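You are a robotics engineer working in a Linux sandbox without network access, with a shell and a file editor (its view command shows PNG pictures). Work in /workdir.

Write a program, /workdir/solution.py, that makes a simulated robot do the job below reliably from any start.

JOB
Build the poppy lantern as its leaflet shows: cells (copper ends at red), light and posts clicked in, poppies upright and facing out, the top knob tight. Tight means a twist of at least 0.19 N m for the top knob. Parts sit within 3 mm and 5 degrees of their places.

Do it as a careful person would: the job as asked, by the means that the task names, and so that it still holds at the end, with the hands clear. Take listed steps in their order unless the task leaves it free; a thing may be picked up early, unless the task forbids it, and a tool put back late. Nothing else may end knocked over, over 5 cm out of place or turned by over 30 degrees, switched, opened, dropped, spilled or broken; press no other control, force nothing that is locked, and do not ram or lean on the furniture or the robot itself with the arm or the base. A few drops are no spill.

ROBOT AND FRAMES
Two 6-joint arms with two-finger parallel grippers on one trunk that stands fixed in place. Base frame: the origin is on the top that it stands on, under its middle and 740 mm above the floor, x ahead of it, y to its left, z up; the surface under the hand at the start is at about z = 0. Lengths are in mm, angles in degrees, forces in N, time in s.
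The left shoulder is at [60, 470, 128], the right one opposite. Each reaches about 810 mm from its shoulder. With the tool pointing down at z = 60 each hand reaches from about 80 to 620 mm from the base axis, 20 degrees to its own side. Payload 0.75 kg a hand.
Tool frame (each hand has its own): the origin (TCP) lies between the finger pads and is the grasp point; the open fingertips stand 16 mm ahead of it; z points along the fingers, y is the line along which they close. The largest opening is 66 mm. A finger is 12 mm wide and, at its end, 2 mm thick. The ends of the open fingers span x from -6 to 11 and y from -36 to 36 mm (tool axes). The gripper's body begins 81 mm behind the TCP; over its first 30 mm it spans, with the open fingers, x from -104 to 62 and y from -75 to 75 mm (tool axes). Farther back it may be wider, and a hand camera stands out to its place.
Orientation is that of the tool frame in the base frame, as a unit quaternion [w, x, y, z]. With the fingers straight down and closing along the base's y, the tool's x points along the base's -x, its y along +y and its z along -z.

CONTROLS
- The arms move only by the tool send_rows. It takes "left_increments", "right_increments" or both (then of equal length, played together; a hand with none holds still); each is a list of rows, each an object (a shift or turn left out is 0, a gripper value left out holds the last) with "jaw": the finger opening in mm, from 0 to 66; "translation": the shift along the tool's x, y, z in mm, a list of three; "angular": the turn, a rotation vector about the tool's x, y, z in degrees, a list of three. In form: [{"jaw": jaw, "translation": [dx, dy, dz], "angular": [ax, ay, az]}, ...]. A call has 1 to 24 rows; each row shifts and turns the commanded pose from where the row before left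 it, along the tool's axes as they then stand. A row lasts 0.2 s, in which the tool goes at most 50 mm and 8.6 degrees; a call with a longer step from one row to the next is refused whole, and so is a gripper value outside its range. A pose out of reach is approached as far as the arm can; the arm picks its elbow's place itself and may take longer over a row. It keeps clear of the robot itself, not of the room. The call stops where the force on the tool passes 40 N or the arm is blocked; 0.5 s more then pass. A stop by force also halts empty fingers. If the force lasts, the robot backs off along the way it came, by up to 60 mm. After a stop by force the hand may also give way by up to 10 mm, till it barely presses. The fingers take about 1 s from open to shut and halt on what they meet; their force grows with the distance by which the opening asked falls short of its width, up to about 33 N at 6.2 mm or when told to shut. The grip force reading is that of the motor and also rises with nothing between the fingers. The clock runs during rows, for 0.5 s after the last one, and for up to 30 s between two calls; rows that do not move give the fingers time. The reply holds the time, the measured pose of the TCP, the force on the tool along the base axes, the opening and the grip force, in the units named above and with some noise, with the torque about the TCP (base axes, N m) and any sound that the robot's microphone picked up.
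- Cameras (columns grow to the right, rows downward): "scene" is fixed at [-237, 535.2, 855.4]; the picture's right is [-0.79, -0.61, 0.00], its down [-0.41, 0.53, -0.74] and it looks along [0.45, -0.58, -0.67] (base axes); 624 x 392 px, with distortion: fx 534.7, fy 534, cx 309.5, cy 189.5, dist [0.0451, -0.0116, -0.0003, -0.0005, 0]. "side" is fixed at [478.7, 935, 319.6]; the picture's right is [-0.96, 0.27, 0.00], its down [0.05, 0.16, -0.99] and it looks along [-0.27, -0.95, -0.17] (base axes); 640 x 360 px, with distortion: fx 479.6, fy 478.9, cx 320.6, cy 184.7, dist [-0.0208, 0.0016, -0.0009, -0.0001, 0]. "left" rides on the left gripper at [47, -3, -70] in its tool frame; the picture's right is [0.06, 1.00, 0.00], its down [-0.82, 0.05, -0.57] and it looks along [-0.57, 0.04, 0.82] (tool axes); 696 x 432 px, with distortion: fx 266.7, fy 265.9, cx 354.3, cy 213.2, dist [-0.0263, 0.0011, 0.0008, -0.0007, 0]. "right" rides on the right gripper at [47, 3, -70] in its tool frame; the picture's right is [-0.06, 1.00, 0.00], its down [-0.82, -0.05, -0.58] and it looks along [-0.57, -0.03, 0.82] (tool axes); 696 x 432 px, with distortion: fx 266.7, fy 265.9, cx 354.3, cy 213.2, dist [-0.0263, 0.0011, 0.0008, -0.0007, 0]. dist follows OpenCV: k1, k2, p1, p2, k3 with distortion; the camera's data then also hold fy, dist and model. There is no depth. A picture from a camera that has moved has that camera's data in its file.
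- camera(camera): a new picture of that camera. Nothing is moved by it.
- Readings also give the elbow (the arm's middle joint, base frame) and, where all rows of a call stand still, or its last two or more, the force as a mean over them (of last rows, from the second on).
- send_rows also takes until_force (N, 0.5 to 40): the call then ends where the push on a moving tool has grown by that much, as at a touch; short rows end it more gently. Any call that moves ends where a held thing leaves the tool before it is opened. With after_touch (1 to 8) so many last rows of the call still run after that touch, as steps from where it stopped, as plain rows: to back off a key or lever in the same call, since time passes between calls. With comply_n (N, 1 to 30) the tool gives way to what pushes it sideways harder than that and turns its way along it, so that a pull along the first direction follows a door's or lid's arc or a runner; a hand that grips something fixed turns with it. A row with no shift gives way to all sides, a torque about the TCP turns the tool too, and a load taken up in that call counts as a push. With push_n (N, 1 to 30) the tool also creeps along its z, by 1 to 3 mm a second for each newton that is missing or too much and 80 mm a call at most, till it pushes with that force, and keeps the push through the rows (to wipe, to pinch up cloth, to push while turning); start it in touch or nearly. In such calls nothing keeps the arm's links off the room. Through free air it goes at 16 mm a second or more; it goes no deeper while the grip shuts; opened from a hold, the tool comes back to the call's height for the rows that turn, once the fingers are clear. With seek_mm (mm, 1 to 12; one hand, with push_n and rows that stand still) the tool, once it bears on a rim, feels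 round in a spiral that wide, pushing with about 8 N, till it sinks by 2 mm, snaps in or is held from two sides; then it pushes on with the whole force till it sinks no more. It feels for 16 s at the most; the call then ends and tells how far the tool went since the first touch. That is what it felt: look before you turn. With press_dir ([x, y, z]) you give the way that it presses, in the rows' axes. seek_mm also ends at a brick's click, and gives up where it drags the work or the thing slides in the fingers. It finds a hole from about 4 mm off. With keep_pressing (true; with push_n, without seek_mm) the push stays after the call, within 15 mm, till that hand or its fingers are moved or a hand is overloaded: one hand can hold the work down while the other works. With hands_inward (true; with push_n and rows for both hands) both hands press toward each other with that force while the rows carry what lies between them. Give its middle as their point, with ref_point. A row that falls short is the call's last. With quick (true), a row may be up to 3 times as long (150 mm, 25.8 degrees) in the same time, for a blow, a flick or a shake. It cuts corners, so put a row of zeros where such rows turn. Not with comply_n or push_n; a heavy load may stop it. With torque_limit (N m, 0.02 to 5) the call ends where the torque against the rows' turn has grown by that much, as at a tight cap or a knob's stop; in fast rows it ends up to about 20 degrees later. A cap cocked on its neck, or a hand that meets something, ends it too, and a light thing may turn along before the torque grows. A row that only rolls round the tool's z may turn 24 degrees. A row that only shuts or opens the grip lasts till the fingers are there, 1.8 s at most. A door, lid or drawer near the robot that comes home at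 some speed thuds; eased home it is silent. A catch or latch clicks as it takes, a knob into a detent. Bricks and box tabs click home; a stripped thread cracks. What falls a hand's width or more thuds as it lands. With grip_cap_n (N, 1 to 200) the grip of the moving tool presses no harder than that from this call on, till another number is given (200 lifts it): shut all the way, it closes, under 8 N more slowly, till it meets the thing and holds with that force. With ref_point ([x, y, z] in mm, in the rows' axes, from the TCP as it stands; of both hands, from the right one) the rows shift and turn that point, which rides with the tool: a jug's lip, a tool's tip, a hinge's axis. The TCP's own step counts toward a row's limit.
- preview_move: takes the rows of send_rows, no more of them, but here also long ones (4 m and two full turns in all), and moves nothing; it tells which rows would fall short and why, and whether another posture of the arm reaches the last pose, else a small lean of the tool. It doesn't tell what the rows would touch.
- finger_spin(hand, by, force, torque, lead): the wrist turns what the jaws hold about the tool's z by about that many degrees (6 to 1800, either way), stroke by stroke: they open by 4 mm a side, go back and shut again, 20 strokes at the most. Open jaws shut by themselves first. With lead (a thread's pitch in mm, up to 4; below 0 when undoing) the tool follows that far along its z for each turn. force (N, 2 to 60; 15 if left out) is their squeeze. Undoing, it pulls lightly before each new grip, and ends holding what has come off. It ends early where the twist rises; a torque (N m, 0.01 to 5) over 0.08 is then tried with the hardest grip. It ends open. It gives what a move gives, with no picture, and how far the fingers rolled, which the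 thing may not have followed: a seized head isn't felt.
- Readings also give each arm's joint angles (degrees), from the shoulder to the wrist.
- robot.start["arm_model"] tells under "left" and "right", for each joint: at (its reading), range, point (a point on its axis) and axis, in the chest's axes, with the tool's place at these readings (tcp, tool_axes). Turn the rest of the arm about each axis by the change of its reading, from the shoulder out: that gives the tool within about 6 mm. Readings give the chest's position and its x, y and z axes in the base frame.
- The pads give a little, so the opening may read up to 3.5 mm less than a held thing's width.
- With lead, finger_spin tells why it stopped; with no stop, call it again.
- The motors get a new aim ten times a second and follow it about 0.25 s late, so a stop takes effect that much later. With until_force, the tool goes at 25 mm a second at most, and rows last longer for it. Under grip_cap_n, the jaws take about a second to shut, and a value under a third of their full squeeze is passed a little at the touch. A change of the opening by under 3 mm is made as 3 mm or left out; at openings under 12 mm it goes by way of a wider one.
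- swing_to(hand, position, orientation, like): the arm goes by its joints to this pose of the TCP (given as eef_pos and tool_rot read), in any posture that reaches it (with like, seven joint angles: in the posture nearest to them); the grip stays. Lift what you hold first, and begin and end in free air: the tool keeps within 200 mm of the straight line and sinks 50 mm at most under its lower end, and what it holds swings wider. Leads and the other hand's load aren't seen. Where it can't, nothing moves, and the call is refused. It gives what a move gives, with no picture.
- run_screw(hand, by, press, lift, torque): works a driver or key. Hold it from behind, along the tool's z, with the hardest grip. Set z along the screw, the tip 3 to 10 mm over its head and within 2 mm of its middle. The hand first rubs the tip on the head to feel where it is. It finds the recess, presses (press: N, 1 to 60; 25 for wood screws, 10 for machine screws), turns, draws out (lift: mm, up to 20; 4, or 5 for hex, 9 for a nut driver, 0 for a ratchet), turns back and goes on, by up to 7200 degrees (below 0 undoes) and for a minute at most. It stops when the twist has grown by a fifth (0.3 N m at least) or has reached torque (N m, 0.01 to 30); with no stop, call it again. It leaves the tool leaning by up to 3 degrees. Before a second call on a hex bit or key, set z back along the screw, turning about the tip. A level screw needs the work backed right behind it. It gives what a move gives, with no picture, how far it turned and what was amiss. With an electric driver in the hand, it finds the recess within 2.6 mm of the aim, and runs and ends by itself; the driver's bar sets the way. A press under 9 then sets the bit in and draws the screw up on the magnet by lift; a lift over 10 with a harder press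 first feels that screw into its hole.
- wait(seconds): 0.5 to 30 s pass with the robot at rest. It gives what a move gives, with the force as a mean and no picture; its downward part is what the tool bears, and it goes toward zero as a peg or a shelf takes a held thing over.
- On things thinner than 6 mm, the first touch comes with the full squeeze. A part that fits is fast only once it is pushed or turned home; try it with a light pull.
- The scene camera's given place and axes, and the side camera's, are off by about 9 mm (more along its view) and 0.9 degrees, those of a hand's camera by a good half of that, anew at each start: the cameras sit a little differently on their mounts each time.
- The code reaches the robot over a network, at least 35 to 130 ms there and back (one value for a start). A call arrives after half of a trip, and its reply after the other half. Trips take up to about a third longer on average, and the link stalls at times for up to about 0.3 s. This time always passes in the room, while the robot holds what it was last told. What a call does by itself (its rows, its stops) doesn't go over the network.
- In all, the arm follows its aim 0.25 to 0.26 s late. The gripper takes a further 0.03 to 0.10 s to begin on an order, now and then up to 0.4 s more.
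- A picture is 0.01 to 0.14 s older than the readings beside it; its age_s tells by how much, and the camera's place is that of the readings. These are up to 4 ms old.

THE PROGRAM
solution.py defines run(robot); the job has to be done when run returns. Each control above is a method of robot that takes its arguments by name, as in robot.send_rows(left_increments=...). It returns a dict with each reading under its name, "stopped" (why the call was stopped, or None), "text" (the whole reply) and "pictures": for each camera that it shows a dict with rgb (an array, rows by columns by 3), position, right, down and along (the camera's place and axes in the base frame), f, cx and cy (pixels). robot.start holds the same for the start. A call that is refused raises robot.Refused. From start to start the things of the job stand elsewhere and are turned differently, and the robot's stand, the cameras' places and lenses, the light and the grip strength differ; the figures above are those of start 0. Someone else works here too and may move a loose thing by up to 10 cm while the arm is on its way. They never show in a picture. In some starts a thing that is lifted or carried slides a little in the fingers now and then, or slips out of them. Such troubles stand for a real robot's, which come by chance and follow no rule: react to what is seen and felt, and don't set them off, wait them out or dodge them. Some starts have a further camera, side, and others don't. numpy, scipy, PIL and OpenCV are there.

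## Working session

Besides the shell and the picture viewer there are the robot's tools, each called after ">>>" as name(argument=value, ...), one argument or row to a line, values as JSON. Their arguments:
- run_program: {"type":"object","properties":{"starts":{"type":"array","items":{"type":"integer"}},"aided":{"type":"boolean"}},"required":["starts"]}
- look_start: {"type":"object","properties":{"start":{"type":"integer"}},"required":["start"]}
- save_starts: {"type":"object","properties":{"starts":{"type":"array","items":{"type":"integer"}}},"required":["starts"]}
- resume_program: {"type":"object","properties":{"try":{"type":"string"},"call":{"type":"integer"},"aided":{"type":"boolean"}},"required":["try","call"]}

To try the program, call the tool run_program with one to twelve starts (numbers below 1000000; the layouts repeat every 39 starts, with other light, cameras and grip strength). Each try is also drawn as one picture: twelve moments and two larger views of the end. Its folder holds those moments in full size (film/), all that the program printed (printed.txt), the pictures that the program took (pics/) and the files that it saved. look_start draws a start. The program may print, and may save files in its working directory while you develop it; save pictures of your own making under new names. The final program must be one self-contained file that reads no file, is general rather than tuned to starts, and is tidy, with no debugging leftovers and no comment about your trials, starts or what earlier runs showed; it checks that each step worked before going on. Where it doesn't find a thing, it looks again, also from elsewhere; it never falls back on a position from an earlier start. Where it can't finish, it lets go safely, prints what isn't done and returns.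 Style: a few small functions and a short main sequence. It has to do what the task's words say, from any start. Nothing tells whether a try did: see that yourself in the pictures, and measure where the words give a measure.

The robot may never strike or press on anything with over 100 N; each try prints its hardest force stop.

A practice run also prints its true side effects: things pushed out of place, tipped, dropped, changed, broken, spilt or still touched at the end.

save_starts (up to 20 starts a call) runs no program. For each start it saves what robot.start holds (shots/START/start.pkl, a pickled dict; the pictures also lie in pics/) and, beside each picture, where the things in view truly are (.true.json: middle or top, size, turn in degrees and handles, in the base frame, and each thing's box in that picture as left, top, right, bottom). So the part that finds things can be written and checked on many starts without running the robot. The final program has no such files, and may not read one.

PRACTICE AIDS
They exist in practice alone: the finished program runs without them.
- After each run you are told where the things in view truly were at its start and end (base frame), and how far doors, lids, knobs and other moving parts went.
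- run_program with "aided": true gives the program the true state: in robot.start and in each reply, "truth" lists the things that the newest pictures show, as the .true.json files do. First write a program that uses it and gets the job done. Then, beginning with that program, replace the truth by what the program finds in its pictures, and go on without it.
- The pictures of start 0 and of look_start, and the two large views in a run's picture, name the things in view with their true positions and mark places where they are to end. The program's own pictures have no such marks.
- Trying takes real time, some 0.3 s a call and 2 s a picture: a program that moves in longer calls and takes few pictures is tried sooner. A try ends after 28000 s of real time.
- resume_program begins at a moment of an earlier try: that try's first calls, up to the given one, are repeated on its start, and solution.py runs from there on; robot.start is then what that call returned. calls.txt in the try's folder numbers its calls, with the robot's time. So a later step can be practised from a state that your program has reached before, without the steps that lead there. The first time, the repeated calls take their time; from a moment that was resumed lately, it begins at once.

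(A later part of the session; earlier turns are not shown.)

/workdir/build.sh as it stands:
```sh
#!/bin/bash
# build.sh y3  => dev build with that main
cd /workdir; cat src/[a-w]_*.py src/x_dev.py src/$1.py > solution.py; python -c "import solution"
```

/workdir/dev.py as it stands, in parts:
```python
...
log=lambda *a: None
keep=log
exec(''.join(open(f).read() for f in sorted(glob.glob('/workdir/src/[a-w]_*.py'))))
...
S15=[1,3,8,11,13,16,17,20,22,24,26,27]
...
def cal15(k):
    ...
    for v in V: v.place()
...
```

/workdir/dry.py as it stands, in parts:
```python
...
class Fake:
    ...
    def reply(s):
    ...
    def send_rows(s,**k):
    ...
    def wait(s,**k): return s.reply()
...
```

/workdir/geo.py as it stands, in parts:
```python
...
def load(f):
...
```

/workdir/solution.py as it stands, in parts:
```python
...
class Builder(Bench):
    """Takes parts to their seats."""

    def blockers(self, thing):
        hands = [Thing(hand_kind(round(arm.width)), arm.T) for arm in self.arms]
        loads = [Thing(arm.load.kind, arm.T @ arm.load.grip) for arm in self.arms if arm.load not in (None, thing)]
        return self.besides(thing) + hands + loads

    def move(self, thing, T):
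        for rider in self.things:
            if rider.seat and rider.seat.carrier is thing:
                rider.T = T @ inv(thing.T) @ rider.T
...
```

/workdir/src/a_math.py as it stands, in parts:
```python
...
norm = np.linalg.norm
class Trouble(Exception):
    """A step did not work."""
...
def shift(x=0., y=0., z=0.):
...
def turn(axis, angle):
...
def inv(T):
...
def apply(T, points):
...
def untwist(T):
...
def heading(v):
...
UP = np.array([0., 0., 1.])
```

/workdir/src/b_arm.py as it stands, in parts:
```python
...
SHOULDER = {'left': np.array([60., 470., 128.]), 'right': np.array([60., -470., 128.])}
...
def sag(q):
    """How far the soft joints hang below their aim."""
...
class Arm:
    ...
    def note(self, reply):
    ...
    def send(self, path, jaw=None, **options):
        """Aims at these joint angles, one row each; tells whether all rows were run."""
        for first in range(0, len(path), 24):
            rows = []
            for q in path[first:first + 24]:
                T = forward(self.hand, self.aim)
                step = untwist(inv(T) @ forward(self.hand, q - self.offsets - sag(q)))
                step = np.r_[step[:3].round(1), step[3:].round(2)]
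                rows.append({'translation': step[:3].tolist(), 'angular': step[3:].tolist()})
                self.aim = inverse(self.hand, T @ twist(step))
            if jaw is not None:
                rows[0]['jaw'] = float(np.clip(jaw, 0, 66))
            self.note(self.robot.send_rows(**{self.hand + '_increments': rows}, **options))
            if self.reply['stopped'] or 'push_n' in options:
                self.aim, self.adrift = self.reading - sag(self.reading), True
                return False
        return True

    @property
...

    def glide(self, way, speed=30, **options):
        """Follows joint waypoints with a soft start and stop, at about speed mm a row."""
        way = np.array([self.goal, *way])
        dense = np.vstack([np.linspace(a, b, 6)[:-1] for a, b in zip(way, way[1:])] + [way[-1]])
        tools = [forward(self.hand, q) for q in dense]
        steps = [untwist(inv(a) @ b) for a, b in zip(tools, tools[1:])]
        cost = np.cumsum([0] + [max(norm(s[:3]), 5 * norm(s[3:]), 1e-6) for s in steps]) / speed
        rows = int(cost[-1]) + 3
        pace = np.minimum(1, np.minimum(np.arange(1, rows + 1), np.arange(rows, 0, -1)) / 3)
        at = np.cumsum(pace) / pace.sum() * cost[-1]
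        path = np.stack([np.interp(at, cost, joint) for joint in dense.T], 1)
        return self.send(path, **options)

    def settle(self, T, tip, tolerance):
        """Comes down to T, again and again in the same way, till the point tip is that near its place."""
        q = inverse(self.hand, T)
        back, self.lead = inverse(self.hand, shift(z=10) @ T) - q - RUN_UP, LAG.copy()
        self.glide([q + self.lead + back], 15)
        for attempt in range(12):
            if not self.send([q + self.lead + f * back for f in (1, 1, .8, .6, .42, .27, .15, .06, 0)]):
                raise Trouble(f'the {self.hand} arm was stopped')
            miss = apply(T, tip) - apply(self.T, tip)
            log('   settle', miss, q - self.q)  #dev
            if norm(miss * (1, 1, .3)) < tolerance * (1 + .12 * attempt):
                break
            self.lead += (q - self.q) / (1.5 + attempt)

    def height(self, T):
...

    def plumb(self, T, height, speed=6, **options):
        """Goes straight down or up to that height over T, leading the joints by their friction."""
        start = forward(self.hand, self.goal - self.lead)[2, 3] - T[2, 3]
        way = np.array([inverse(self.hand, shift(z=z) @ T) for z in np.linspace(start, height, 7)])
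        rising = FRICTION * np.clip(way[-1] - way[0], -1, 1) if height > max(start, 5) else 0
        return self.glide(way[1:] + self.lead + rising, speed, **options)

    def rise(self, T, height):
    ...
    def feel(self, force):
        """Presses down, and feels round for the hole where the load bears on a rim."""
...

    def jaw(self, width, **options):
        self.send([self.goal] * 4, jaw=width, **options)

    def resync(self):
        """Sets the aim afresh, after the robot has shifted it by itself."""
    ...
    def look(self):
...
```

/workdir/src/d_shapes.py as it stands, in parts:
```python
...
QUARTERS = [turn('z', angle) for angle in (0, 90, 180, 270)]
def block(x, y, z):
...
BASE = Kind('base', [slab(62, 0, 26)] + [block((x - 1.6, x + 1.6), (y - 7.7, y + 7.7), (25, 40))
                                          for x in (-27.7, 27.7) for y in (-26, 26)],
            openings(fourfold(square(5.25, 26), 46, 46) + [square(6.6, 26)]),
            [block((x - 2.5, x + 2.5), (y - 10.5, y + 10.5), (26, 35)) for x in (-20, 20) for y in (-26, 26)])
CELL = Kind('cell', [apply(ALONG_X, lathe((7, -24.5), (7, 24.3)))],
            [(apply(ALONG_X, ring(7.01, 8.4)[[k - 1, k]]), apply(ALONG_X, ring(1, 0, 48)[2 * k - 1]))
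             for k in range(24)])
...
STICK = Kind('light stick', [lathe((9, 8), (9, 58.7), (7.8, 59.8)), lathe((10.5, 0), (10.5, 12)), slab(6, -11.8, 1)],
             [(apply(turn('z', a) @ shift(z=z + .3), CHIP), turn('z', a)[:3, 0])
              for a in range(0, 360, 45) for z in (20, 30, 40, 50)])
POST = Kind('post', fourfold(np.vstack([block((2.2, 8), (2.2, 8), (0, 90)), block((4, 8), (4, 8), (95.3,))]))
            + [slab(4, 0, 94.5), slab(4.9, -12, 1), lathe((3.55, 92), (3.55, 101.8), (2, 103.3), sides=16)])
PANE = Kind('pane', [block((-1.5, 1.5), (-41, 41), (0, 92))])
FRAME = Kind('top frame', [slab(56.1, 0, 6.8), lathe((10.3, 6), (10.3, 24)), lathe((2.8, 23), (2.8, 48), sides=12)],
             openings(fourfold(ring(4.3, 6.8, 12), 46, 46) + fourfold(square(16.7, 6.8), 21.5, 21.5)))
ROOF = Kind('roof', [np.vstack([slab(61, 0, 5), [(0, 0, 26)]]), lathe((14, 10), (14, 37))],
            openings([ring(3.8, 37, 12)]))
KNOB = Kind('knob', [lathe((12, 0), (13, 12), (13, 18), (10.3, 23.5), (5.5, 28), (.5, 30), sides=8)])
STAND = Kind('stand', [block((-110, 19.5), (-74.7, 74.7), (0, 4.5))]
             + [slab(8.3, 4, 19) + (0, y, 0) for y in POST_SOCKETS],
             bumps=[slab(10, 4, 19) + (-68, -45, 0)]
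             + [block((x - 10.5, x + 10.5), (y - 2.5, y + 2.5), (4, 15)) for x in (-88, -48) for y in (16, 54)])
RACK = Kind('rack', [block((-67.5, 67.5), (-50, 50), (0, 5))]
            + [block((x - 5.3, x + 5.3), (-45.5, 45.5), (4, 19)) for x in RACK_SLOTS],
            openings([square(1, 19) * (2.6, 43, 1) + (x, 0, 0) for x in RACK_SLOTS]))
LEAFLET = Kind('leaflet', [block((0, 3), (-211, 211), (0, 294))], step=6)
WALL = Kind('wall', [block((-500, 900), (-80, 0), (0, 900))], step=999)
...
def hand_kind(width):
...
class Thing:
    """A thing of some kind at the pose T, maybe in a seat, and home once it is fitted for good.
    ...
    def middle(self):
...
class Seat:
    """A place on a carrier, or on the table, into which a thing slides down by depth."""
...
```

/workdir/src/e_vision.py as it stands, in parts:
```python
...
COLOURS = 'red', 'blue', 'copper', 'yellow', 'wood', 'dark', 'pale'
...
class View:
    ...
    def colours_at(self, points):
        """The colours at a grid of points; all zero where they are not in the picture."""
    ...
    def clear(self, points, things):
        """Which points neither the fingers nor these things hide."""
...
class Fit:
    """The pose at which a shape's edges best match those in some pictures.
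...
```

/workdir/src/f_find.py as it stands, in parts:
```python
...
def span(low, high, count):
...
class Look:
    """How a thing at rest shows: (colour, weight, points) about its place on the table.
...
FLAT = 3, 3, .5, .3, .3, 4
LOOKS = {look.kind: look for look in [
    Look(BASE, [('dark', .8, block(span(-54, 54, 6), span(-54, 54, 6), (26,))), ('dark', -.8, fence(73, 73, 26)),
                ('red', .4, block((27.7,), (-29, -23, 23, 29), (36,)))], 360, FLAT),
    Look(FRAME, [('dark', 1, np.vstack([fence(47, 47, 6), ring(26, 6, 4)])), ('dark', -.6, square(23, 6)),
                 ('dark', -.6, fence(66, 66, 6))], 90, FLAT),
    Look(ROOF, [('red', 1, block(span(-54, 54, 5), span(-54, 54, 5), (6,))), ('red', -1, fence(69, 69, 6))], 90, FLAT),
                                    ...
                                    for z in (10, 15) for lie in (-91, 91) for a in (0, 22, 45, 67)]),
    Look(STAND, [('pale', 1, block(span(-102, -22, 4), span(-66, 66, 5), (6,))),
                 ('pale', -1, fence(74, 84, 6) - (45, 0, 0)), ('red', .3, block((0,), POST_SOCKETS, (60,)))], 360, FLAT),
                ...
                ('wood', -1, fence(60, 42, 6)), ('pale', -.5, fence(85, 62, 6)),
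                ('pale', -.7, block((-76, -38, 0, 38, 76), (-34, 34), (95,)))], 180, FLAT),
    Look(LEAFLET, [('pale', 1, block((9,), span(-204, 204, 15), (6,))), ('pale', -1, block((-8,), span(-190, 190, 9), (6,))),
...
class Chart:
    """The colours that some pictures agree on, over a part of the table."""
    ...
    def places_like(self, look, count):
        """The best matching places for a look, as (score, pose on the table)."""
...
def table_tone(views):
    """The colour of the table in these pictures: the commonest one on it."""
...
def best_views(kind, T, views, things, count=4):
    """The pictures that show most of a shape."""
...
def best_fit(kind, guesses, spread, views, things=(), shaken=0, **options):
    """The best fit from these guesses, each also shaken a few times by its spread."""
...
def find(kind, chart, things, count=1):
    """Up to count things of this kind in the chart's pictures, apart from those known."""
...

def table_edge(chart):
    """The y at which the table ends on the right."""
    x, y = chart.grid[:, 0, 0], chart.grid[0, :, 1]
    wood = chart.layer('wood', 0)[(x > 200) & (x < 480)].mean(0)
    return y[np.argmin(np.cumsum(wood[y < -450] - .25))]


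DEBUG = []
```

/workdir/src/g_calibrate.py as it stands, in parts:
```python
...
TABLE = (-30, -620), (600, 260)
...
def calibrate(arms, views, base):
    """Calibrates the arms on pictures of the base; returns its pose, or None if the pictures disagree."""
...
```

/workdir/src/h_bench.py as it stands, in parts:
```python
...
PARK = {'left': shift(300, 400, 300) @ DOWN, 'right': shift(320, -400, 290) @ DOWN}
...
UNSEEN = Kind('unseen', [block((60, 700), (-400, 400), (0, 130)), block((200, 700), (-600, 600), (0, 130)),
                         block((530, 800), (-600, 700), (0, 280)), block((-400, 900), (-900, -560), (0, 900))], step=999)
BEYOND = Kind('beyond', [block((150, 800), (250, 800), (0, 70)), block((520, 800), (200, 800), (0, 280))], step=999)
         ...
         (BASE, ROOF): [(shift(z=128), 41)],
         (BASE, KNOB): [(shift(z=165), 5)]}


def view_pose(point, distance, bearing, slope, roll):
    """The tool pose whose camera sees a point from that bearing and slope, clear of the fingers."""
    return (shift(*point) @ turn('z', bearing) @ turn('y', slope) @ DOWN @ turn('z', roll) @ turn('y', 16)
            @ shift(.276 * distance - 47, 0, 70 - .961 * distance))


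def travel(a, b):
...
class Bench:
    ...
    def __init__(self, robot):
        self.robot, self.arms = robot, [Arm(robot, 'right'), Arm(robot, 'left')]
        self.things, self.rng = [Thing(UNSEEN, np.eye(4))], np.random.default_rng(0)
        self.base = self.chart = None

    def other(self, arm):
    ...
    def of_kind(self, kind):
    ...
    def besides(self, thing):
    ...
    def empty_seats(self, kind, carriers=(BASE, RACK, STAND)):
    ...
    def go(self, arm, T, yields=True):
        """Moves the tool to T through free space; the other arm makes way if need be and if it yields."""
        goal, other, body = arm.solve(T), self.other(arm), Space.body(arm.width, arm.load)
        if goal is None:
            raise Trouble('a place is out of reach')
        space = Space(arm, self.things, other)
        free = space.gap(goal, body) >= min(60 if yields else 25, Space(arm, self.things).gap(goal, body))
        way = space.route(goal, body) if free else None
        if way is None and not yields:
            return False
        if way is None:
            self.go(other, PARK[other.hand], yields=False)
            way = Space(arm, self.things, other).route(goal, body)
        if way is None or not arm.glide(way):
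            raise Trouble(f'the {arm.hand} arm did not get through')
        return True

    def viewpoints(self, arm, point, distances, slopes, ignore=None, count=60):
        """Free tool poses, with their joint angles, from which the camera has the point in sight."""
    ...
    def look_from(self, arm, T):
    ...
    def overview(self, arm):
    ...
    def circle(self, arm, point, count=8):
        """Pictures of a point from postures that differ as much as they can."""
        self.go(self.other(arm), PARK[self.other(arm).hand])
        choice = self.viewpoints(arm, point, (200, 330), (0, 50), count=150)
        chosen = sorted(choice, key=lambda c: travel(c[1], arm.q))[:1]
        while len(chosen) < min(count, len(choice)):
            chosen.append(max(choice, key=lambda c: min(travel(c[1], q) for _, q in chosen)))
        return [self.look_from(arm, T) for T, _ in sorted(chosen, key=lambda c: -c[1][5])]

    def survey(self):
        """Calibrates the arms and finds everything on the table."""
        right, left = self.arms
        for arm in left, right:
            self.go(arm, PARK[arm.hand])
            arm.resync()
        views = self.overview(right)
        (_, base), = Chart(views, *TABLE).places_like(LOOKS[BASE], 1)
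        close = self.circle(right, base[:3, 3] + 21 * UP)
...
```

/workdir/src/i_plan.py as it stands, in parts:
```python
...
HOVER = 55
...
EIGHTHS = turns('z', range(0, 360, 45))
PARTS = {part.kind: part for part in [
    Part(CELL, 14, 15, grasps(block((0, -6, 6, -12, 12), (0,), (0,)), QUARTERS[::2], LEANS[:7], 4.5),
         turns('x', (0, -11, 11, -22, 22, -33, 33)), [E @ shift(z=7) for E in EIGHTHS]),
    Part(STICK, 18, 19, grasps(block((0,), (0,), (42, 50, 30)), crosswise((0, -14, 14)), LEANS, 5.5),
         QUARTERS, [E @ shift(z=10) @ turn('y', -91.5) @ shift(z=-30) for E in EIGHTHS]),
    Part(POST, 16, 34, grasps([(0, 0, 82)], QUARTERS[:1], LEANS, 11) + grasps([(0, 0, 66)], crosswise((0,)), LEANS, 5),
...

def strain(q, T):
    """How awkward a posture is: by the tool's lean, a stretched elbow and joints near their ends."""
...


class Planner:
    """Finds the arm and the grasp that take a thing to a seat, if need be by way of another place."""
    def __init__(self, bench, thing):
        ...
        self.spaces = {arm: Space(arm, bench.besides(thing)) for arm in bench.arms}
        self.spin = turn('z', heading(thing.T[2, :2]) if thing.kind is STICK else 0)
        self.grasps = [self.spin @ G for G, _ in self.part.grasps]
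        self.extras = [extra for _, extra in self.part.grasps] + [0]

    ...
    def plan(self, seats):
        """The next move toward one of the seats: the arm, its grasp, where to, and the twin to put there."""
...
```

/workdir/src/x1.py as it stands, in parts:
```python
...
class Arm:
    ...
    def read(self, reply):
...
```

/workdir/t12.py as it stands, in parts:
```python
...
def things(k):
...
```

```bash
cd /workdir && python - <<'E'
def sub(f,a,b):
    s=open(f).read(); assert a in s,(f,a); open(f,'w').write(s.replace(a,b,1))
b='src/b_arm.py'
sub(b,'''        """Aims at these joint angles, one row each; tells whether all rows were run."""''','''        """Aims at these joint angles, one row each."""''')
sub(b,'''            self.note(self.robot.send_rows(**{self.hand + '_increments': rows}, **options))
            if self.reply['stopped'] or 'push_n' in options:
                self.aim, self.adrift = self.reading - sag(self.reading), True
                return False
        return True
''','''            self.note(self.robot.send_rows(**{self.hand + '_increments': rows}, **options))
            if self.reply['stopped'] or 'push_n' in options:
                self.aim, self.adrift = self.reading - sag(self.reading), True
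            if self.reply['stopped'] and not options:
                raise Trouble(f'the {self.hand} arm was stopped')
''')
sub(b,"def glide(self, way, speed=30, **options):","def glide(self, way, speed=30):")
sub(b,"""        path = np.stack([np.interp(at, cost, joint) for joint in dense.T], 1)
        return self.send(path, **options)""","""        self.send(np.stack([np.interp(at, cost, joint) for joint in dense.T], 1))""")
sub(b,"""            if not self.send([q + self.lead + f * back for f in (1, 1, .8, .6, .42, .27, .15, .06, 0)]):
                raise Trouble(f'the {self.hand} arm was stopped')
""","""            self.send([q + self.lead + f * back for f in (1, 1, .8, .6, .42, .27, .15, .06, 0)])
""")
sub(b,"def plumb(self, T, height, speed=6, **options):","def plumb(self, T, height, speed=4):")
sub(b,"return self.glide(way[1:] + self.lead + rising, speed, **options)","self.glide(way[1:] + self.lead + rising, speed)")
sub(b,"""    def jaw(self, width, **options):
        self.send([self.goal] * 4, jaw=width, **options)""","""    def jaw(self, width):
        self.send([self.goal] * (4 if width else 6), jaw=width)""")

f='src/f_find.py'
sub(f,"""    Look(STAND, [""","""    Look(POST, [('red', 1, block(span(-52, 38, 9), (-3, 3), (12,))), ('red', -1, block(span(-40, 40, 5), (-17, 17), (12,)))],
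         180, (5, 3, 5, 2, 2, 2), [shift(z=7.5) @ turn('y', lie) @ shift(z=-47) for lie in (-90, 90)]),
    Look(STAND, [""")
sub(f,"""def table_edge(chart):""",'''def tint(view, colour, points, things):
    """How much of a colour a picture shows at these points, and how many of them it shows."""
    return view.colours_at(points[None])[0, view.clear(points, things)].sum(0)[[COLOURS.index(colour), -1]]


MARKS = {BASE: ('red', block((27.7,), (-29, -23, 23, 29), (38,))), CELL: ('copper', block((13, 17, 21), (0,), (0,)))}
POPPY = block((0,), span(-14, 14, 5), span(50, 70, 5))


def facing(thing, views, things):
    """Above 0 where the red contacts, the copper end or the poppy show at the thing's +x, below 0 at its -x."""
    sums = np.full((2, 2), (0, 1.))
    for view, (side, half) in itertools.product(views, enumerate(QUARTERS[::2])):
        if thing.kind is PANE:
            toward = apply(inv(thing.T @ half), view.T[:3, 3]) - POPPY.mean(0)
            sums[side] += tint(view, 'red', apply(thing.T, POPPY), things) * max(0, toward[0] / norm(toward) - .15)
        elif thing.kind in MARKS:
            colour, points = MARKS[thing.kind]
            sums[side] += tint(view, colour, apply(thing.T @ half, points), things)
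    front, back = (sums[:, 0] + .3) / sums[:, 1]
    return front - back


def table_edge(chart):''')

h='src/h_bench.py'
s=open(h).read()
s=s[:s.index('    def survey(self):')]
open(h,'w').write(s+'''    def roam(self):
        """Pictures of the whole table, from places drawn afresh."""
        views = []
        for x, y in (360, -430), (170, -330), (360, -230), (170, -170), (330, -60), (170, 0), (360, 40), (250, 120):
            arm = self.arms[y >= 0]
            choice = self.viewpoints(arm, np.array([x, y, 0]), (300, 400), (0, 40), count=6)
            if choice:
                views.append(self.look_from(arm, min(choice, key=lambda c: travel(c[1], arm.q))[0]))
        return views

    def park(self):
        for arm in sorted(self.arms, key=lambda arm: arm.T[2, 3]):
            if arm.adrift:
                arm.resync()
            self.go(arm, PARK[arm.hand])

    def learn_arms(self):
        """Calibrates the arms on the base; returns the pictures taken for that."""
        views, close = [], []
        for attempt in range(3):
            for arm in self.arms:
                self.park()
                views += self.overview(arm)
                (_, base), = Chart([v for v in views if v.arm is self.arms[0]], *TABLE).places_like(LOOKS[BASE], 1)
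                close += self.circle(arm, base[:3, 3] + 21 * UP)
            if calibrate(self.arms, views + close, base) is not None:
                return views + close
        raise Trouble('the cameras could not be calibrated')

    def blockers(self, thing):
        hands = [Thing(hand_kind(round(arm.width)), arm.T) for arm in self.arms]
        loads = [Thing(arm.load.kind, arm.T @ arm.load.grip) for arm in self.arms if arm.load not in (None, thing)]
        return self.besides(thing) + hands + loads

    def riders(self, carrier):
        return [t for t in self.things if t.seat and t.seat.carrier is carrier]

    def move(self, thing, T):
        for rider in self.riders(thing):
            rider.T = T @ inv(thing.T) @ rider.T
        thing.T = T

    def locate(self, thing, views, scale=1.):
        """Corrects a thing's pose by these pictures; tells whether they show it."""
        spread, blockers = scale * np.array(SPREADS[thing.kind]), self.blockers(thing)
        guesses = [thing.T]
        if thing.kind is PANE and scale == 1:
            guesses += [thing.seat.T @ shift(x) @ turn('y', lean) for x in (-4, 0, 4) for lean in (-3, 0, 3)]
        fit = best_fit(thing.kind, guesses, spread, views, blockers, shaken=8 // len(guesses))
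        log('  locate', thing.kind.name, fit.score, fit.seen, untwist(inv(thing.T) @ fit.T))  #dev
        if fit.score < .62 and scale == 1:
            wide = best_fit(thing.kind, [thing.T], spread * 3, views, blockers, shaken=24, reaches=(14, 8, 4, 2.5))
            log('  wide', wide.score, wide.seen, untwist(inv(thing.T) @ wide.T))  #dev
            fit = wide if wide.score > fit.score + .04 and wide.seen > .7 * fit.seen else fit
        if fit.score < LEAST.get(thing.kind, .5) or fit.seen < 20:
            return False
        self.move(thing, fit.T)
        ground(thing)
        return True

    def count(self, kind):
        return len(self.of_kind(kind) + [arm for arm in self.arms if arm.load and arm.load.kind is kind])

    def search_seats(self, kind, carriers, views):
        """Looks in the empty seats of these carriers for missing things of a kind."""
        found = []
        for seat in self.empty_seats(kind, carriers) if self.count(kind) < COUNTS[kind] else ():
            guesses = [seat.T @ turn('y', lean) for lean in ((-3, 0, 3) if kind is PANE else (0,))]
            near = best_views(kind, seat.T, views, self.things)
            fit = best_fit(kind, guesses, SPREADS[kind], near, self.things, shaken=2, reaches=(5, 3, 2.5))
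            log('  seat', kind.name, seat.carrier.kind.name, fit.score, fit.seen)  #dev
            found += [(fit.score, Thing(kind, fit.T, seat))] * int(fit.score > .42)
        found = [thing for _, thing in sorted(found, key=lambda pair: -pair[0])][:COUNTS[kind] - self.count(kind)]
        self.things += found
        return found

    def find_carrier(self, kind, chart):
        """Finds the base, the stand or the rack, which takes along what it carries."""
        for known in self.of_kind(kind):
            if not self.locate(known, best_views(kind, known.T, chart.views, self.besides(known))):
                for found in find(kind, chart, []):
                    twins = [found.T @ Q for Q in QUARTERS[::2 if kind is RACK else 4]]
                    self.move(known, max(twins, key=lambda T: T[:3, 0] @ known.T[:3, 0]))
        if not self.of_kind(kind):
            self.things += find(kind, chart, self.things)

    def take_stock(self, views):
        """Finds everything on the table anew."""
        chart = Chart(views, *TABLE)
        self.things = [t for t in self.things if t.kind not in (UNSEEN, *COUNTS) or t.seat and t.seat.carrier]
        if not self.things:
            self.things = [Thing(WALL, shift(y=table_edge(chart))), Thing(BEYOND, np.eye(4))]
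        for kind in BASE, STAND, RACK:
            self.find_carrier(kind, chart)
        if not self.of_kind(LEAFLET):
            self.things += find(LEAFLET, chart, self.things)
        self.search_seats(POST, (STAND,), views)
        panes = self.search_seats(PANE, (RACK,), views)
        if sum(facing(pane, views, self.besides(pane)) for pane in panes) < 0:
            for pane in panes:
                pane.T, pane.seat.place = pane.T @ QUARTERS[2], pane.seat.place @ QUARTERS[2]
        for kind in ROOF, FRAME, KNOB, CELL, STICK, POST:
            if self.count(kind) < COUNTS[kind]:
                self.things += find(kind, chart, self.things, COUNTS[kind] - self.count(kind))
        for thing in self.things:
            ground(thing)
        for t in self.things: log(t.kind.name, t.middle, heading(t.T[:2, 0]), t.T[:3, 2], facing(t, views, self.besides(t))) if not t.home else 0  #dev
        keep('stock', views, self.things)  #dev

    def survey(self):
        """Calibrates the arms and looks till everything is found."""
        self.take_stock(self.learn_arms())
        for _ in range(3):
            if all(self.count(kind) == COUNTS.get(kind, 1) for kind in LOOKS) and self.count(PANE) == COUNTS[PANE]:
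                break
            self.rescan()
        if not self.of_kind(BASE):
            raise Trouble('the base was not found')

    def rescan(self):
        self.park()
        self.things.append(Thing(UNSEEN, np.eye(4)))
        self.take_stock(self.roam())


''')
sub(h,"        self.base = self.chart = None\n","")
sub(h,"""        if way is None or not arm.glide(way):
            raise Trouble(f'the {arm.hand} arm did not get through')
        return True""","""        if way is None:
            raise Trouble(f'the {arm.hand} arm has no free way')
        arm.glide(way)
        return True""")
sub(h,"""        self.go(self.other(arm), PARK[self.other(arm).hand])
        choice""","""        choice""")
sub(h,"""def view_pose(""",'''COUNTS = {CELL: 2, STICK: 1, POST: 4, PANE: 4, FRAME: 1, ROOF: 1, KNOB: 1}
FAR = 3, 3, 1.5, .4, .4, 4
SPREADS = {BASE: FLAT, STAND: FAR, RACK: FAR, FRAME: FAR, ROOF: FAR, KNOB: (3, 3, 1.5, .3, .3, 10),
           CELL: (3, 3, 2, .01, 4, 4), STICK: (3, 3, 3, 4, 4, 12), POST: (1.5, 1.5, .7, .8, .8, 3),
           PANE: (1, 1, .5, .4, 1.5, 1)}
LEAST = {KNOB: .38}


def ground(thing):
    """Puts a cell or the stick that seems to be sunk in the table level onto it."""
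    rest = {CELL: 7, STICK: 9.7}.get(thing.kind)
    if rest and thing.middle[2] < rest + 1.5:
        thing.T = shift(z=rest - .5 - thing.middle[2]) @ thing.T


def view_pose(''')
s=open(h).read().replace("(BASE, KNOB): [(shift(z=165), 5)]}\n\n\nCOUNTS","(BASE, KNOB): [(shift(z=165), 5)]}\nCOUNTS"); open(h,'w').write(s)
E
cat > src/j_build.py <<'E'
# ---------------------------------------------------------------- handling

FINGERTIP = 3, 0, 10


def state(arm, ref):  #dev
    r = arm.reply; h = arm.hand  #dev
    return untwist(arm.T @ inv(ref))[3:], arm.T[:3, 3] - ref[:3, 3], 'F', np.array(r[h + '_wrist_force']), 'w', arm.width, r[h + '_gripper_force']  #dev


def holds(arm, kind):
    return PARTS[kind].width / 3 < arm.width < PARTS[kind].width + 4


def lower(arm, T, z, depth, clicks):
    """Goes down step by step from the height z over T, till the load clicks or is borne."""
    free = min(arm.support, 6)
    while not arm.clicked and arm.height(T) > -4 and arm.height(T) - z < 20:
        z -= 10 if 15 < z < depth - 15 else 3
        arm.plumb(T, z)
        log('  z', z, *state(arm, T))  #dev
        inside = 8 < arm.height(T) < depth - 15 or clicks and arm.height(T) < 7.5
        if arm.support > free + (7 if not inside else 22 if clicks else 12):
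            break


def push_home(arm, T, depth, clicks):
    """Lowers the load into its seat, which the tool pose T stands for; tells whether it is home."""
    arm.clicked = False
    low = LOW.get(arm.load.kind, 3)  #dev
    lower(arm, T, depth + 2.5, depth, clicks)
    for _ in range(2):
        if clicks and not arm.clicked and arm.height(T) > -4:
            if not arm.adrift:
                arm.plumb(T, arm.height(T) - 1.5)
            arm.feel(22)
            log('  seek', *state(arm, T))  #dev
    if not arm.adrift:
        arm.plumb(T, arm.height(T) - 1)
    return arm.clicked if clicks else -4 < arm.height(T) < low


LOW = {KNOB: 25}  #dev


class Builder(Bench):
    """Takes parts to their seats."""

    def see(self, thing, views, scale=1.):
        if not self.locate(thing, views, scale):
            keep('lost', views, [thing])  #dev
            if thing.kind in COUNTS:
                self.things.remove(thing)
            raise Trouble(f'the {thing.kind.name} is not where it was')

    def pick(self, arm, thing, G):
        """Takes a thing with the grasp G, unless it turns out to lie so differently that another may be needed."""
        part, depth, before = PARTS[thing.kind], thing.seat.depth if thing.seat else 0, thing.T
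        G = inv(topside(thing)) @ G
        arm.jaw(part.opening)
        self.go(arm, shift(z=HOVER) @ thing.T @ topside(thing) @ G)
        views = [arm.look()]
        if thing.seat and thing.seat.carrier:
            self.locate(thing.seat.carrier, views)
        self.see(thing, views)
        if thing.kind is CELL: log('  facing', facing(thing, views, self.besides(thing)))  #dev
        if thing.kind is CELL and facing(thing, views, self.besides(thing)) < -.2:
            thing.T = thing.T @ QUARTERS[2]
        if norm(apply(thing.T, thing.kind.middle + (9, 0, 0)) - apply(before, thing.kind.middle + (9, 0, 0))) > 14:
            return False
        arm.settle(shift(z=part.dip) @ thing.T @ topside(thing) @ G, FINGERTIP, .8)
        views.append(arm.look())
        self.see(thing, views, .5)
        keep('pick', views, [thing])  #dev
        T = thing.T @ topside(thing) @ G
        arm.plumb(T, 0, 5)
        log('  down', *state(arm, T))  #dev
        arm.jaw(0)
        log('  shut', *state(arm, T))  #dev
        self.things.remove(thing)
        if not holds(arm, thing.kind):
            arm.jaw(part.opening)
            arm.rise(T, HOVER)
            raise Trouble(f'the fingers missed the {thing.kind.name}')
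        arm.load, thing.grip, thing.seat = thing, inv(arm.T) @ thing.T, None
        arm.rise(T, depth + 30)
        log('  up', *state(arm, shift(z=depth + 30) @ T))  #dev
        self.check_grip(arm, [arm.look()])
        return True

    def check_grip(self, arm, views, scale=1.):
        """Finds how the load sits in the hand, whose own picture is the last; tells whether it was seen."""
        thing, tool, blockers = arm.load, views[-1].tool, self.blockers(arm.load)
        if not holds(arm, thing.kind):
            raise Trouble(f'the {thing.kind.name} has slipped out')
        spread = scale * np.array([2, 2, 2, .01 if thing.kind is CELL else 2.5, 2.5, 8 if thing.kind is STICK else 2.5])
        guesses = [tool @ thing.grip @ E for E in EIGHTHS[:2 if thing.kind is STICK else 1]]
        fit = best_fit(thing.kind, guesses, spread, views, blockers, shaken=4, slack=.15)
        log('  grip', fit.score, fit.seen, untwist(inv(tool @ thing.grip) @ fit.T))  #dev
        if fit.score < .6:
            slides = [tool @ shift(x, 0, z) @ turn('y', a) @ thing.grip
                      for x, z, a in block((-5, 0, 5), (-4, 2, 8), (-10, 0, 10))]
            wide = best_fit(thing.kind, slides, spread, views, blockers, slack=.15)
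            log('  slid?', wide.score, wide.seen, untwist(inv(tool @ thing.grip) @ wide.T))  #dev
            fit = wide if wide.score > fit.score + .04 and wide.seen > .7 * fit.seen else fit
        seen = fit.score > LEAST.get(thing.kind, .5)
        if seen:
            thing.grip = inv(arm.T) @ fit.T
        thing.T = arm.T @ thing.grip
        keep('grip', views, [thing])  #dev
        return seen

    def watch(self, arm, point):
        """A picture of a point from the side, by the other arm, if that gets near enough."""
        other = self.other(arm)
        choice = self.viewpoints(other, point, (200, 330), (50, 78), count=30)
        for T, _ in sorted(choice, key=lambda c: travel(c[1], other.q) + .5 * norm(c[0][:3, 3] - point))[:3]:
            if self.go(other, T, yields=False):
                return [other.look()]
        return []

    def sight(self, arm, seat):
        """Measures the seat's carrier and the load in the same pictures; tells whether the load was seen."""
        carrier = seat.carrier
        views = self.watch(arm, apply(seat.T, (0, 0, seat.depth + 10))) + [arm.look()]
        self.see(carrier, views)
        for view in views:
            fit = Fit(carrier.kind, carrier.T, (.7, .7, .7, .25, .25, .25), [view], self.blockers(carrier), (4, 2.5), .01)
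            log('  anchor', view.arm.hand, fit.score, fit.seen, untwist(inv(carrier.T) @ fit.T))  #dev
            if fit.score > .5:
                view.T, view.tool = carrier.T @ inv(fit.T) @ view.T, carrier.T @ inv(fit.T) @ view.tool
        if arm.load.kind in (PANE, CELL): log('  facing', facing(Thing(arm.load.kind, arm.T @ arm.load.grip), views, self.blockers(arm.load)))  #dev
        return self.check_grip(arm, views, .7)

    def set_down(self, arm, T):
        arm.settle(shift(z=5) @ T, FINGERTIP, 2)
        arm.plumb(T, -2.5, 3)
        log('  set', *state(arm, T))  #dev
        return T

    def insert(self, arm, seat, twin):
        thing = arm.load
        for attempt in range(5):
            if not self.sight(arm, seat):
                continue
            T = seat.T @ twin @ inv(thing.grip)
            arm.settle(shift(z=seat.depth + 2.5) @ T, apply(thing.grip, (0, 0, thing.kind.bottom)), .4)
            if push_home(arm, T, seat.depth, seat.carrier.kind is BASE and thing.kind in (CELL, STICK, POST)):
                return T
            log('BLOCKED')  #dev
            keep('blocked', [self.other(arm).look(), arm.look()], [Thing(thing.kind, arm.T @ thing.grip), seat.carrier])  #dev
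            arm.rise(T, seat.depth + 25)
        raise Trouble(f'the {thing.kind.name} does not go in')

    def place(self, arm, seat, twin):
        thing, part = arm.load, PARTS[arm.load.kind]
        self.go(arm, shift(z=seat.depth + 25) @ seat.T @ twin @ inv(thing.grip))
        T = self.insert(arm, seat, twin) if seat.carrier else self.set_down(arm, seat.T @ twin @ inv(thing.grip))
        arm.jaw(part.opening)
        log('  open', *state(arm, T))  #dev
        arm.load, thing.grip, thing.T, thing.seat = None, None, seat.T, seat
        self.things.append(thing)
        arm.rise(T, HOVER)
        views = [self.other(arm).look(), arm.look()]
        fit = best_fit(thing.kind, [seat.T], (2, 2, 3, 3, 3, 3), views, self.blockers(thing), shaken=6)
        log('  placed', fit.score, fit.seen, untwist(inv(seat.T) @ fit.T))  #dev
        keep('placed', views, [Thing(thing.kind, fit.T), *self.of_kind(BASE)])  #dev

    def advance(self, kind):
        """Moves one part of a kind on: into the lantern, or to a place where it can be grasped better."""
        held = [arm.load for arm in self.arms if arm.load]
        loose = sorted((t for t in self.of_kind(kind) if not t.home), key=lambda t: norm(t.middle - SHOULDER['right']))
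        if not held + loose:
            raise Trouble(f'a {kind.name} was not found')
        thing = min(held + loose, key=lambda t: t is not self.last and t not in held)
        seats, self.last = self.empty_seats(kind, (BASE,)), thing
        arm, G, seat, twin = Planner(self, thing).plan(seats)
        if not held:
            log('PICK', thing.kind.name, arm.hand, 'lean', np.degrees(np.arccos(-(thing.T @ G)[2, 2])), seat in seats, 'call', self.robot.n)  #dev
            self.pick(arm, thing, G)
        else:
            log('PLACE lean', np.degrees(np.arccos(-(seat.T @ twin @ inv(thing.grip))[2, 2])), seat in seats, 'call', self.robot.n)  #dev
            self.place(arm, seat, twin)
            thing.home = seat in seats

    def recover(self):
        """Gets the hands clear after a setback, and finds out how things stand."""
        for arm in self.arms:
            if arm.load:
                arm.note(self.robot.wait(seconds=1.5))
                arm.load = arm.load if holds(arm, arm.load.kind) else None
            if not arm.load:
                arm.jaw(max(arm.width, 30))
        self.rescan()

    def fit_all(self, kind):
        setbacks = 0
        for _ in range(8 * COUNTS[kind] + 16):
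            if sum(t.home for t in self.of_kind(kind)) == COUNTS[kind]:
                return
            checkpoint(self, kind)  #dev
            try:
                self.advance(kind)
            except Trouble as trouble:
                setbacks += 1
                print(f'Setback: {trouble}.')
                if setbacks > 2:
                    break
                self.recover()
        raise Trouble(f'a {kind.name} could not be fitted')


E
python - <<'E'
def sub(f,a,b):
    s=open(f).read(); assert a in s,(f,a); open(f,'w').write(s.replace(a,b,1))
p='/workdir/src/i_plan.py'
sub(p,"        self.spin = turn('z', heading(thing.T[2, :2]) if thing.kind is STICK else 0)\n","        self.spin = topside(thing)\n")
sub(p,"def strain(q, T):",'''def topside(thing):
    """The roll of a round thing that brings its upper side to +x, where its grasps come from."""
    return turn('z', heading(thing.T[2, :2]) if thing.kind is STICK else 0)


def strain(q, T):''')
sub('/workdir/src/j_build.py','''    """Takes parts to their seats."""
''','''    """Takes parts to their seats."""
    last = None
''')
E
cat > src/x_dev.py <<'E'
import pickle, time, traceback, io, os, sys
np.set_printoptions(suppress=True, linewidth=250, precision=2)
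REC = []; NOTES = []
def log(*a):
    s = ' '.join(str(np.round(x, 2) if isinstance(x, (float, np.floating)) else x) for x in a)
    print(' '.join(s.replace('[ ', '[').replace('[ ', '[').replace('[ ', '[').split()).rjust(0) if not s.startswith(' ') else ' ' + ' '.join(s.split()).replace('[ ', '['), flush=True)
class Spy:
    def __init__(s, robot): s.robot, s.start, s.Refused, s.n, s.known, s.where, s.tcp = robot, robot.start, robot.Refused, 0, set(robot.start), {}, {}; s.track(robot.start)
    def track(s, r):
        for h in 'left', 'right':
            if h + '_eef_pos' in r: s.tcp[h] = np.array(r[h + '_eef_pos'])
        for t in r.get('truth') or []:
            if 'centre' not in t: continue
            c = np.array(t['centre'], float); old = s.where.setdefault(t['name'], []); full = len(old) >= {'poppy pane': 4, 'grooved post': 4, 'lantern cell': 2}.get(t['name'], 1)
            d = min((norm(c - o) for o in old), default=1e3)
            if d > 8:
                if full and min(norm(c - p) for p in s.tcp.values()) > 110: log('TRUTH moved', t['name'], min(old, key=lambda o: norm(c - o)), '->', c, 'tilt', t['tilt'], 'call', s.n)
                old.append(c)
    def __getattr__(s, name):
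        def call(**k):
            r = getattr(s.robot, name)(**k); s.n += 1; s.last = r
            if name == 'camera': s.track(r)
            else: s.track({a: b for a, b in r.items() if a != 'truth'})
            extra = {a: b for a, b in r.items() if a not in s.known and a not in ('truth', 'taken') and 'allow a turn' not in a and 'mean force' not in a and not a.startswith('stopped in')}
            if extra or r.get('stopped'): log('   CALL', s.n, name, str(r.get('stopped'))[:140], *extra.values())
            return r
        return call
def keep(tag, views, items):
    REC.append((tag, [(cv2.imencode('.png', v.rgb)[1], v.arm.hand, v.T.copy(), v.tool.copy(), v.focus, v.centre, v.dist, v.arm.width, v.arm.wood, v.arm.mount) for v in views], [(t.kind.name, t.T.copy()) for t in items]))
ALL = {k.name: k for k in list(globals().values()) if isinstance(k, Kind)}
STATES = {}
def checkpoint(B, kind):
    class P(pickle.Pickler):
        def persistent_id(s, o): return o.name if isinstance(o, Kind) else 'robot' if o is B.robot else 'reply' if any(o is a.reply for a in B.arms) else None
    f = io.BytesIO(); P(f).dump(([a.__dict__ for a in B.arms][0].keys().__len__(), [dict(a.__dict__, load=None) for a in B.arms], None)); 
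    pack = lambda t: t and dict(kind=t.kind.name, T=t.T, grip=t.grip, home=t.home, seat=t.seat and (t.seat.carrier and t.seat.carrier.kind.name, t.seat.place, t.seat.depth))
    STATES[B.robot.n] = dict(kind=kind.name, things=[pack(t) for t in B.things], arms=[dict(offsets=a.offsets, mount=a.mount, wood=a.wood, aim=a.aim, lead=a.lead, adrift=a.adrift, load=pack(a.load)) for a in B.arms])
def restore(B, st):
    def unpack(d):
        if d is None: return None
        t = Thing(ALL[d['kind']], d['T'], d['seat']); t.grip, t.home = d['grip'], d['home']; return t
    B.things = [unpack(d) for d in st['things']]
    for t in B.things:
        if t.seat: t.seat = Seat(t.seat[0] and B.of_kind(ALL[t.seat[0]])[0], *t.seat[1:])
    for a, d in zip(B.arms, st['arms']): a.__dict__.update(d, load=unpack(d['load']))
    return ALL[st['kind']]
def run(robot):
    spy = Spy(robot)
    try: main(spy)
    except Exception: traceback.print_exc(file=sys.stdout)
    pickle.dump(REC, open('rec.pkl', 'wb')); pickle.dump(STATES, open('states.pkl', 'wb'))
    for _ in range(30): print(' ' * 90)
E
sed -i '/class P(pickle.Pickler)/,+2d' src/x_dev.py
cat > src/y4.py <<'E'
_ins = Builder.insert
def insert(self, arm, seat, twin):
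    T = _ins(self, arm, seat, twin)
    if arm.load.kind is KNOB:
        base = self.of_kind(BASE)[0]
        checkpoint(self, KNOB); log('KNOB on at call', self.robot.n)
        keep('home', [self.other(arm).look(), arm.look()], [Thing(arm.load.kind, arm.T @ arm.load.grip), base])
        for _ in range(2):
            arm.note(self.robot.finger_spin(hand=arm.hand, by=1440, force=15, torque=.3, lead=1.0)); log('  spin', *state(arm, T), arm.reply[arm.hand + '_torque'])
            log('TEXT', ' '.join(l for l in arm.reply['text'].split('\n') if not l.startswith(('left_', 'right_', 'chest'))))
            keep('spun', [self.other(arm).look(), arm.look()], [Thing(arm.load.kind, arm.T @ arm.load.grip), base])
            if arm.reply['stopped']: break
        arm.aim, arm.adrift = arm.reading - sag(arm.reading), True
    return T
Builder.insert = insert
def main(robot):
    B = Builder(robot); B.survey(); log('calls', robot.n)
    for kind in COUNTS: B.fit_all(kind)
    B.park()
E
sed -i 's/^keep=log/keep=checkpoint=log/' dev.py; ./build.sh y4 && cat dry.py | head -40
```

```text
# kinematic dry run of solution.py
import pickle,sys,numpy as np,time
import solution as S
from geo import *
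from t12 import things
class Fake:
    Refused=Exception
    def __init__(s,k): s.start=pickle.load(open(f'shots/{k}/start.pkl','rb')); s.start['truth']=things(k); s.r=dict(s.start); s.T={h:tool(s.r,h) for h in('left','right')}; s.n=0;s.p=0;s.rows=0
    def reply(s):
        s.r=dict(s.r); s.n+=1
        for h in s.T:
            x,y,z,w=Rot.from_matrix(s.T[h][:3,:3]).as_quat(); s.r[h+'_eef_pos']=s.T[h][:3,3]; s.r[h+'_tool_rot']=[w,x,y,z]
        return s.r
    def send_rows(s,**k):
        for h in s.T:
            for row in k.get(h+'_increments',[]):
                assert np.linalg.norm(row['translation'])<50 and np.linalg.norm(row['angular'])<8.6,row
                s.T[h]=s.T[h]@twist(np.r_[row['translation'],row['angular']]); s.rows+=1
        return s.reply()
    def swing_to(s,**k): return s.reply()
    def wait(s,**k): return s.reply()
    def camera(s,**k): s.p+=1; return s.start
for k in map(int,sys.argv[1:]):
    t=time.time(); f=Fake(k); S.run(f); print(k,f.n,f.p,f.rows,round(time.time()-t,1))
```

```bash
cd /workdir && cat > t35.py <<'E'
import dev
from dev import *
out=[]
dev.log=lambda *a: out.append(a)
for k in map(int,sys.argv[1:]) if sys.argv[1:] else S15:
    arms,V,TH=cal15(k); t0=time.time(); out.clear()
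    sv=[v for v in V if v.tag=='survey']
    for a in arms.values(): a.wood=table_tone([v for v in sv if v.arm is a])
    B=Builder(arms['right'].robot); B.arms=[arms['right'],arms['left']]
    B.take_stock(V)
    err={}
    for t in B.things:
        tr=[u for u in TH if u.kind is t.kind]
        if tr: err.setdefault(t.kind.name[:5],[]).append(int(min(norm(u.middle-t.middle) for u in tr)))
    print(k,len(V),round(time.time()-t0),err,[B.count(k) for k in COUNTS],'seat',[int(a[3]*100) for a in out if a[0]=='  seat'],'facing',[int(a[4]*100) for a in out if a[0] in('base','cell','pane')],[int(heading(t.T[:2,0])) for t in B.of_kind(PANE)][:1],flush=True)
E
(OMP_NUM_THREADS=1 python t35.py 1 3 8 11 13 16 & OMP_NUM_THREADS=1 python t35.py 17 20 22 24 26 27; wait) | sed "s/'//g"
```

```text
1 26 17 {base: [4], stand: [4], post: [4, 5, 5, 5], roof: [5], top f: [5], knob: [6], cell: [4, 5], light: [4]} [2, 1, 4, 0, 1, 1, 1] seat [62, 63, 59, 70] facing [98, 83, 36] []
17 26 20 {base: [3], stand: [3], rack: [3], post: [3, 3, 3, 2], pane: [3, 3, 3, 3], roof: [2], top f: [2], knob: [4], cell: [3, 3], light: [4]} [2, 1, 4, 4, 1, 1, 1] seat [66, 69, 67, 68, 75, 73, 75, 75] facing [96, 74, 71, 62, 75, 91, 37] [169]
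3 26 16 {base: [0], stand: [1], post: [1, 1, 2, 2], roof: [0], top f: [1], knob: [2], cell: [1, 1], light: [1]} [2, 1, 4, 0, 1, 1, 1] seat [64, 64, 51, 68] facing [97, 88, 50] []
20 26 15 {base: [3], stand: [3], post: [3, 3, 3, 3], roof: [2], top f: [3], knob: [2], cell: [2, 3], light: [4]} [2, 1, 4, 0, 1, 1, 1] seat [56, 56, 67, 68] facing [98, 97, 29] []
22 26 16 {base: [4], stand: [3], post: [3, 4, 3, 3], roof: [3], top f: [3], knob: [1], cell: [2, 3]} [2, 0, 4, 0, 1, 1, 1] seat [63, 72, 71, 69] facing [98, 93, 44] []
8 26 19 {base: [3], stand: [4], rack: [3], post: [4, 4, 5, 5], pane: [3, 3, 2, 4], roof: [4], top f: [4], knob: [4], cell: [3, 4], light: [2]} [2, 1, 4, 4, 1, 1, 1] seat [61, 63, 63, 68, 71, 75, 72, 66] facing [98, 76, 49, 62, 60, 98, 49] [-169]
11 26 16 {base: [0], stand: [2], rack: [4], post: [3, 2, 3, 3], pane: [4, 4, 4, 4], roof: [3], top f: [4], knob: [4], cell: [2, 3], light: [1]} [2, 1, 4, 4, 1, 1, 1] seat [60, 63, 70, 67, 75, 74, 75, 74] facing [97, 27, 61, 25, 29, 95, 96] [-175]
24 26 19 {base: [1], stand: [1], rack: [1], post: [2, 2, 2, 2], pane: [1, 1, 1, 1], roof: [1], top f: [2], knob: [2], cell: [1, 2], light: [2]} [2, 1, 4, 4, 1, 1, 1] seat [62, 74, 70, 71, 72, 73, 72, 72] facing [97, 73, 54, 59, 54, 81, 60] [-173]
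13 26 16 {base: [5], stand: [3], rack: [6], post: [4, 4, 4, 4], pane: [6, 6, 7, 6], roof: [7], top f: [4], knob: [6], cell: [1, 4], light: [5]} [2, 1, 4, 4, 1, 1, 1] seat [64, 64, 69, 68, 73, 71, 72, 70] facing [98, 69, 66, 76, 50, 69, 52] [163]
26 26 18 {base: [5], stand: [2], rack: [6], post: [3, 3, 3, 4], pane: [7, 6, 7, 6], roof: [6], top f: [4], knob: [7], cell: [4, 3], light: [4]} [2, 1, 4, 4, 1, 1, 1] seat [62, 58, 65, 75, 68, 70, 71, 70] facing [97, 75, 74, 29, 67, 80, 94] [159]
16 26 15 {base: [4], stand: [5], post: [4, 4, 5, 4], roof: [4], top f: [4], knob: [4], cell: [4, 7], light: [5]} [2, 1, 4, 0, 1, 1, 1] seat [60, 59, 61, 68] facing [98, 96, 53] []
27 26 13 {base: [5], stand: [6], post: [6, 6, 6, 7], roof: [5], top f: [8], knob: [5], cell: [5, 6], light: [5]} [2, 1, 4, 0, 1, 1, 1] seat [67, 65, 67, 70] facing [97, 90, 91] []
```

```bash
cd /workdir && sed -i "s/block((-76, -38, 0, 38, 76), (-34, 34), (95,))/block((-72, -36, 0, 36, 72), (-34, 34), (95,))/" src/f_find.py && cat > t36.py <<'E'
from dev import *
for k in map(int,sys.argv[1:]) if sys.argv[1:] else S15:
    arms,V,TH=cal15(k); s=''
    sv=[v for v in V if v.tag=='survey']
    for a in arms.values(): a.wood=table_tone([v for v in sv if v.arm is a])
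    for vs in sv,V:
        C=Chart(vs,*TABLE); s+=' ||'
        for kind in RACK,STICK,KNOB:
            tr=[t for t in TH if t.kind is kind][0]; DEBUG.clear(); find(kind,C,[]); s+=' |'+kind.name[:5]
            s+=''.join(' %d/%d%s'%(100*d[1],100*d[2],'*'*int(norm(apply(d[3],kind.middle)-tr.middle)<12)) for d in DEBUG)
    print(k,s,flush=True)
E
(OMP_NUM_THREADS=1 python t36.py 1 3 8 11 13 16 & OMP_NUM_THREADS=1 python t36.py 17 20 22 24 26 27; wait)
```

```text
17  || |rack 74/58* 52/28 51/27 |light 123/58* |knob 89/77* 66/37 66/36 || |rack 72/56* |light 103/70* |knob 73/70* 63/39 54/37
1  || |rack 79/56* 55/19 52/18 |light 103/69* 70/35 50/43 |knob 94/74* 67/35 65/33 || |rack 60/37* |light 104/52* 64/35 63/40 |knob 93/77* 54/34 53/35
20  || |rack 68/46* 57/41 57/17 |light 86/63* 75/44 |knob 89/74* 71/34 63/35 || |rack 58/42* 52/39 50/38 |light 88/53* 69/44 |knob 90/71* 57/28 55/32
3  || |rack 70/53* 52/25 50/22 |light 89/55* 73/41 |knob 91/74* 68/28 68/31 || |rack 58/41* 50/25 |light 67/41 64/56* |knob 91/71* 56/42 56/29
22  || |rack 75/52* 54/21 53/24 |light 77/62* 75/43 |knob 92/73* 68/39 65/38 || |rack 57/40* 51/20 |light 67/34 65/42* |knob 90/74* 61/41 56/42
8  || |rack 79/55* 51/22 |light 94/60* 70/44 |knob 86/75* 71/28 70/24 || |rack 66/48* |light 93/62* 59/34 |knob 92/75* 59/40 58/41
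11  || |rack 80/54* 59/25 |light 102/69* |knob 94/76* 59/43 59/43 || |rack 72/52* |light 102/67* |knob 92/76* 53/30 51/42
24  || |rack 76/48* 50/28 |light 93/67* |knob 93/75* 68/30 66/22 || |rack 68/47* |light 93/64* |knob 93/73* 54/27 54/25
13  || |rack 74/52* 50/26 |light 94/71* |knob 95/75* 63/41 62/23 || |rack 71/41* |light 98/51* |knob 95/72* 59/34 52/30
26  || |rack 81/53* 51/26 51/16 |light 85/68* |knob 92/76* 71/27 66/30 || |rack 73/48* |light 82/66* |knob 85/75* 56/39 56/33
16  || |rack 72/49* |light 83/63* |knob 92/75* 68/25 67/25 || |rack 61/35* |light 69/58* |knob 90/73* 56/31 56/26
27  || |rack 72/58* 52/18 50/34 |light 104/68* |knob 91/75* 69/34 64/33 || |rack 61/46* |light 106/68* |knob 91/76* 56/40 55/33
```

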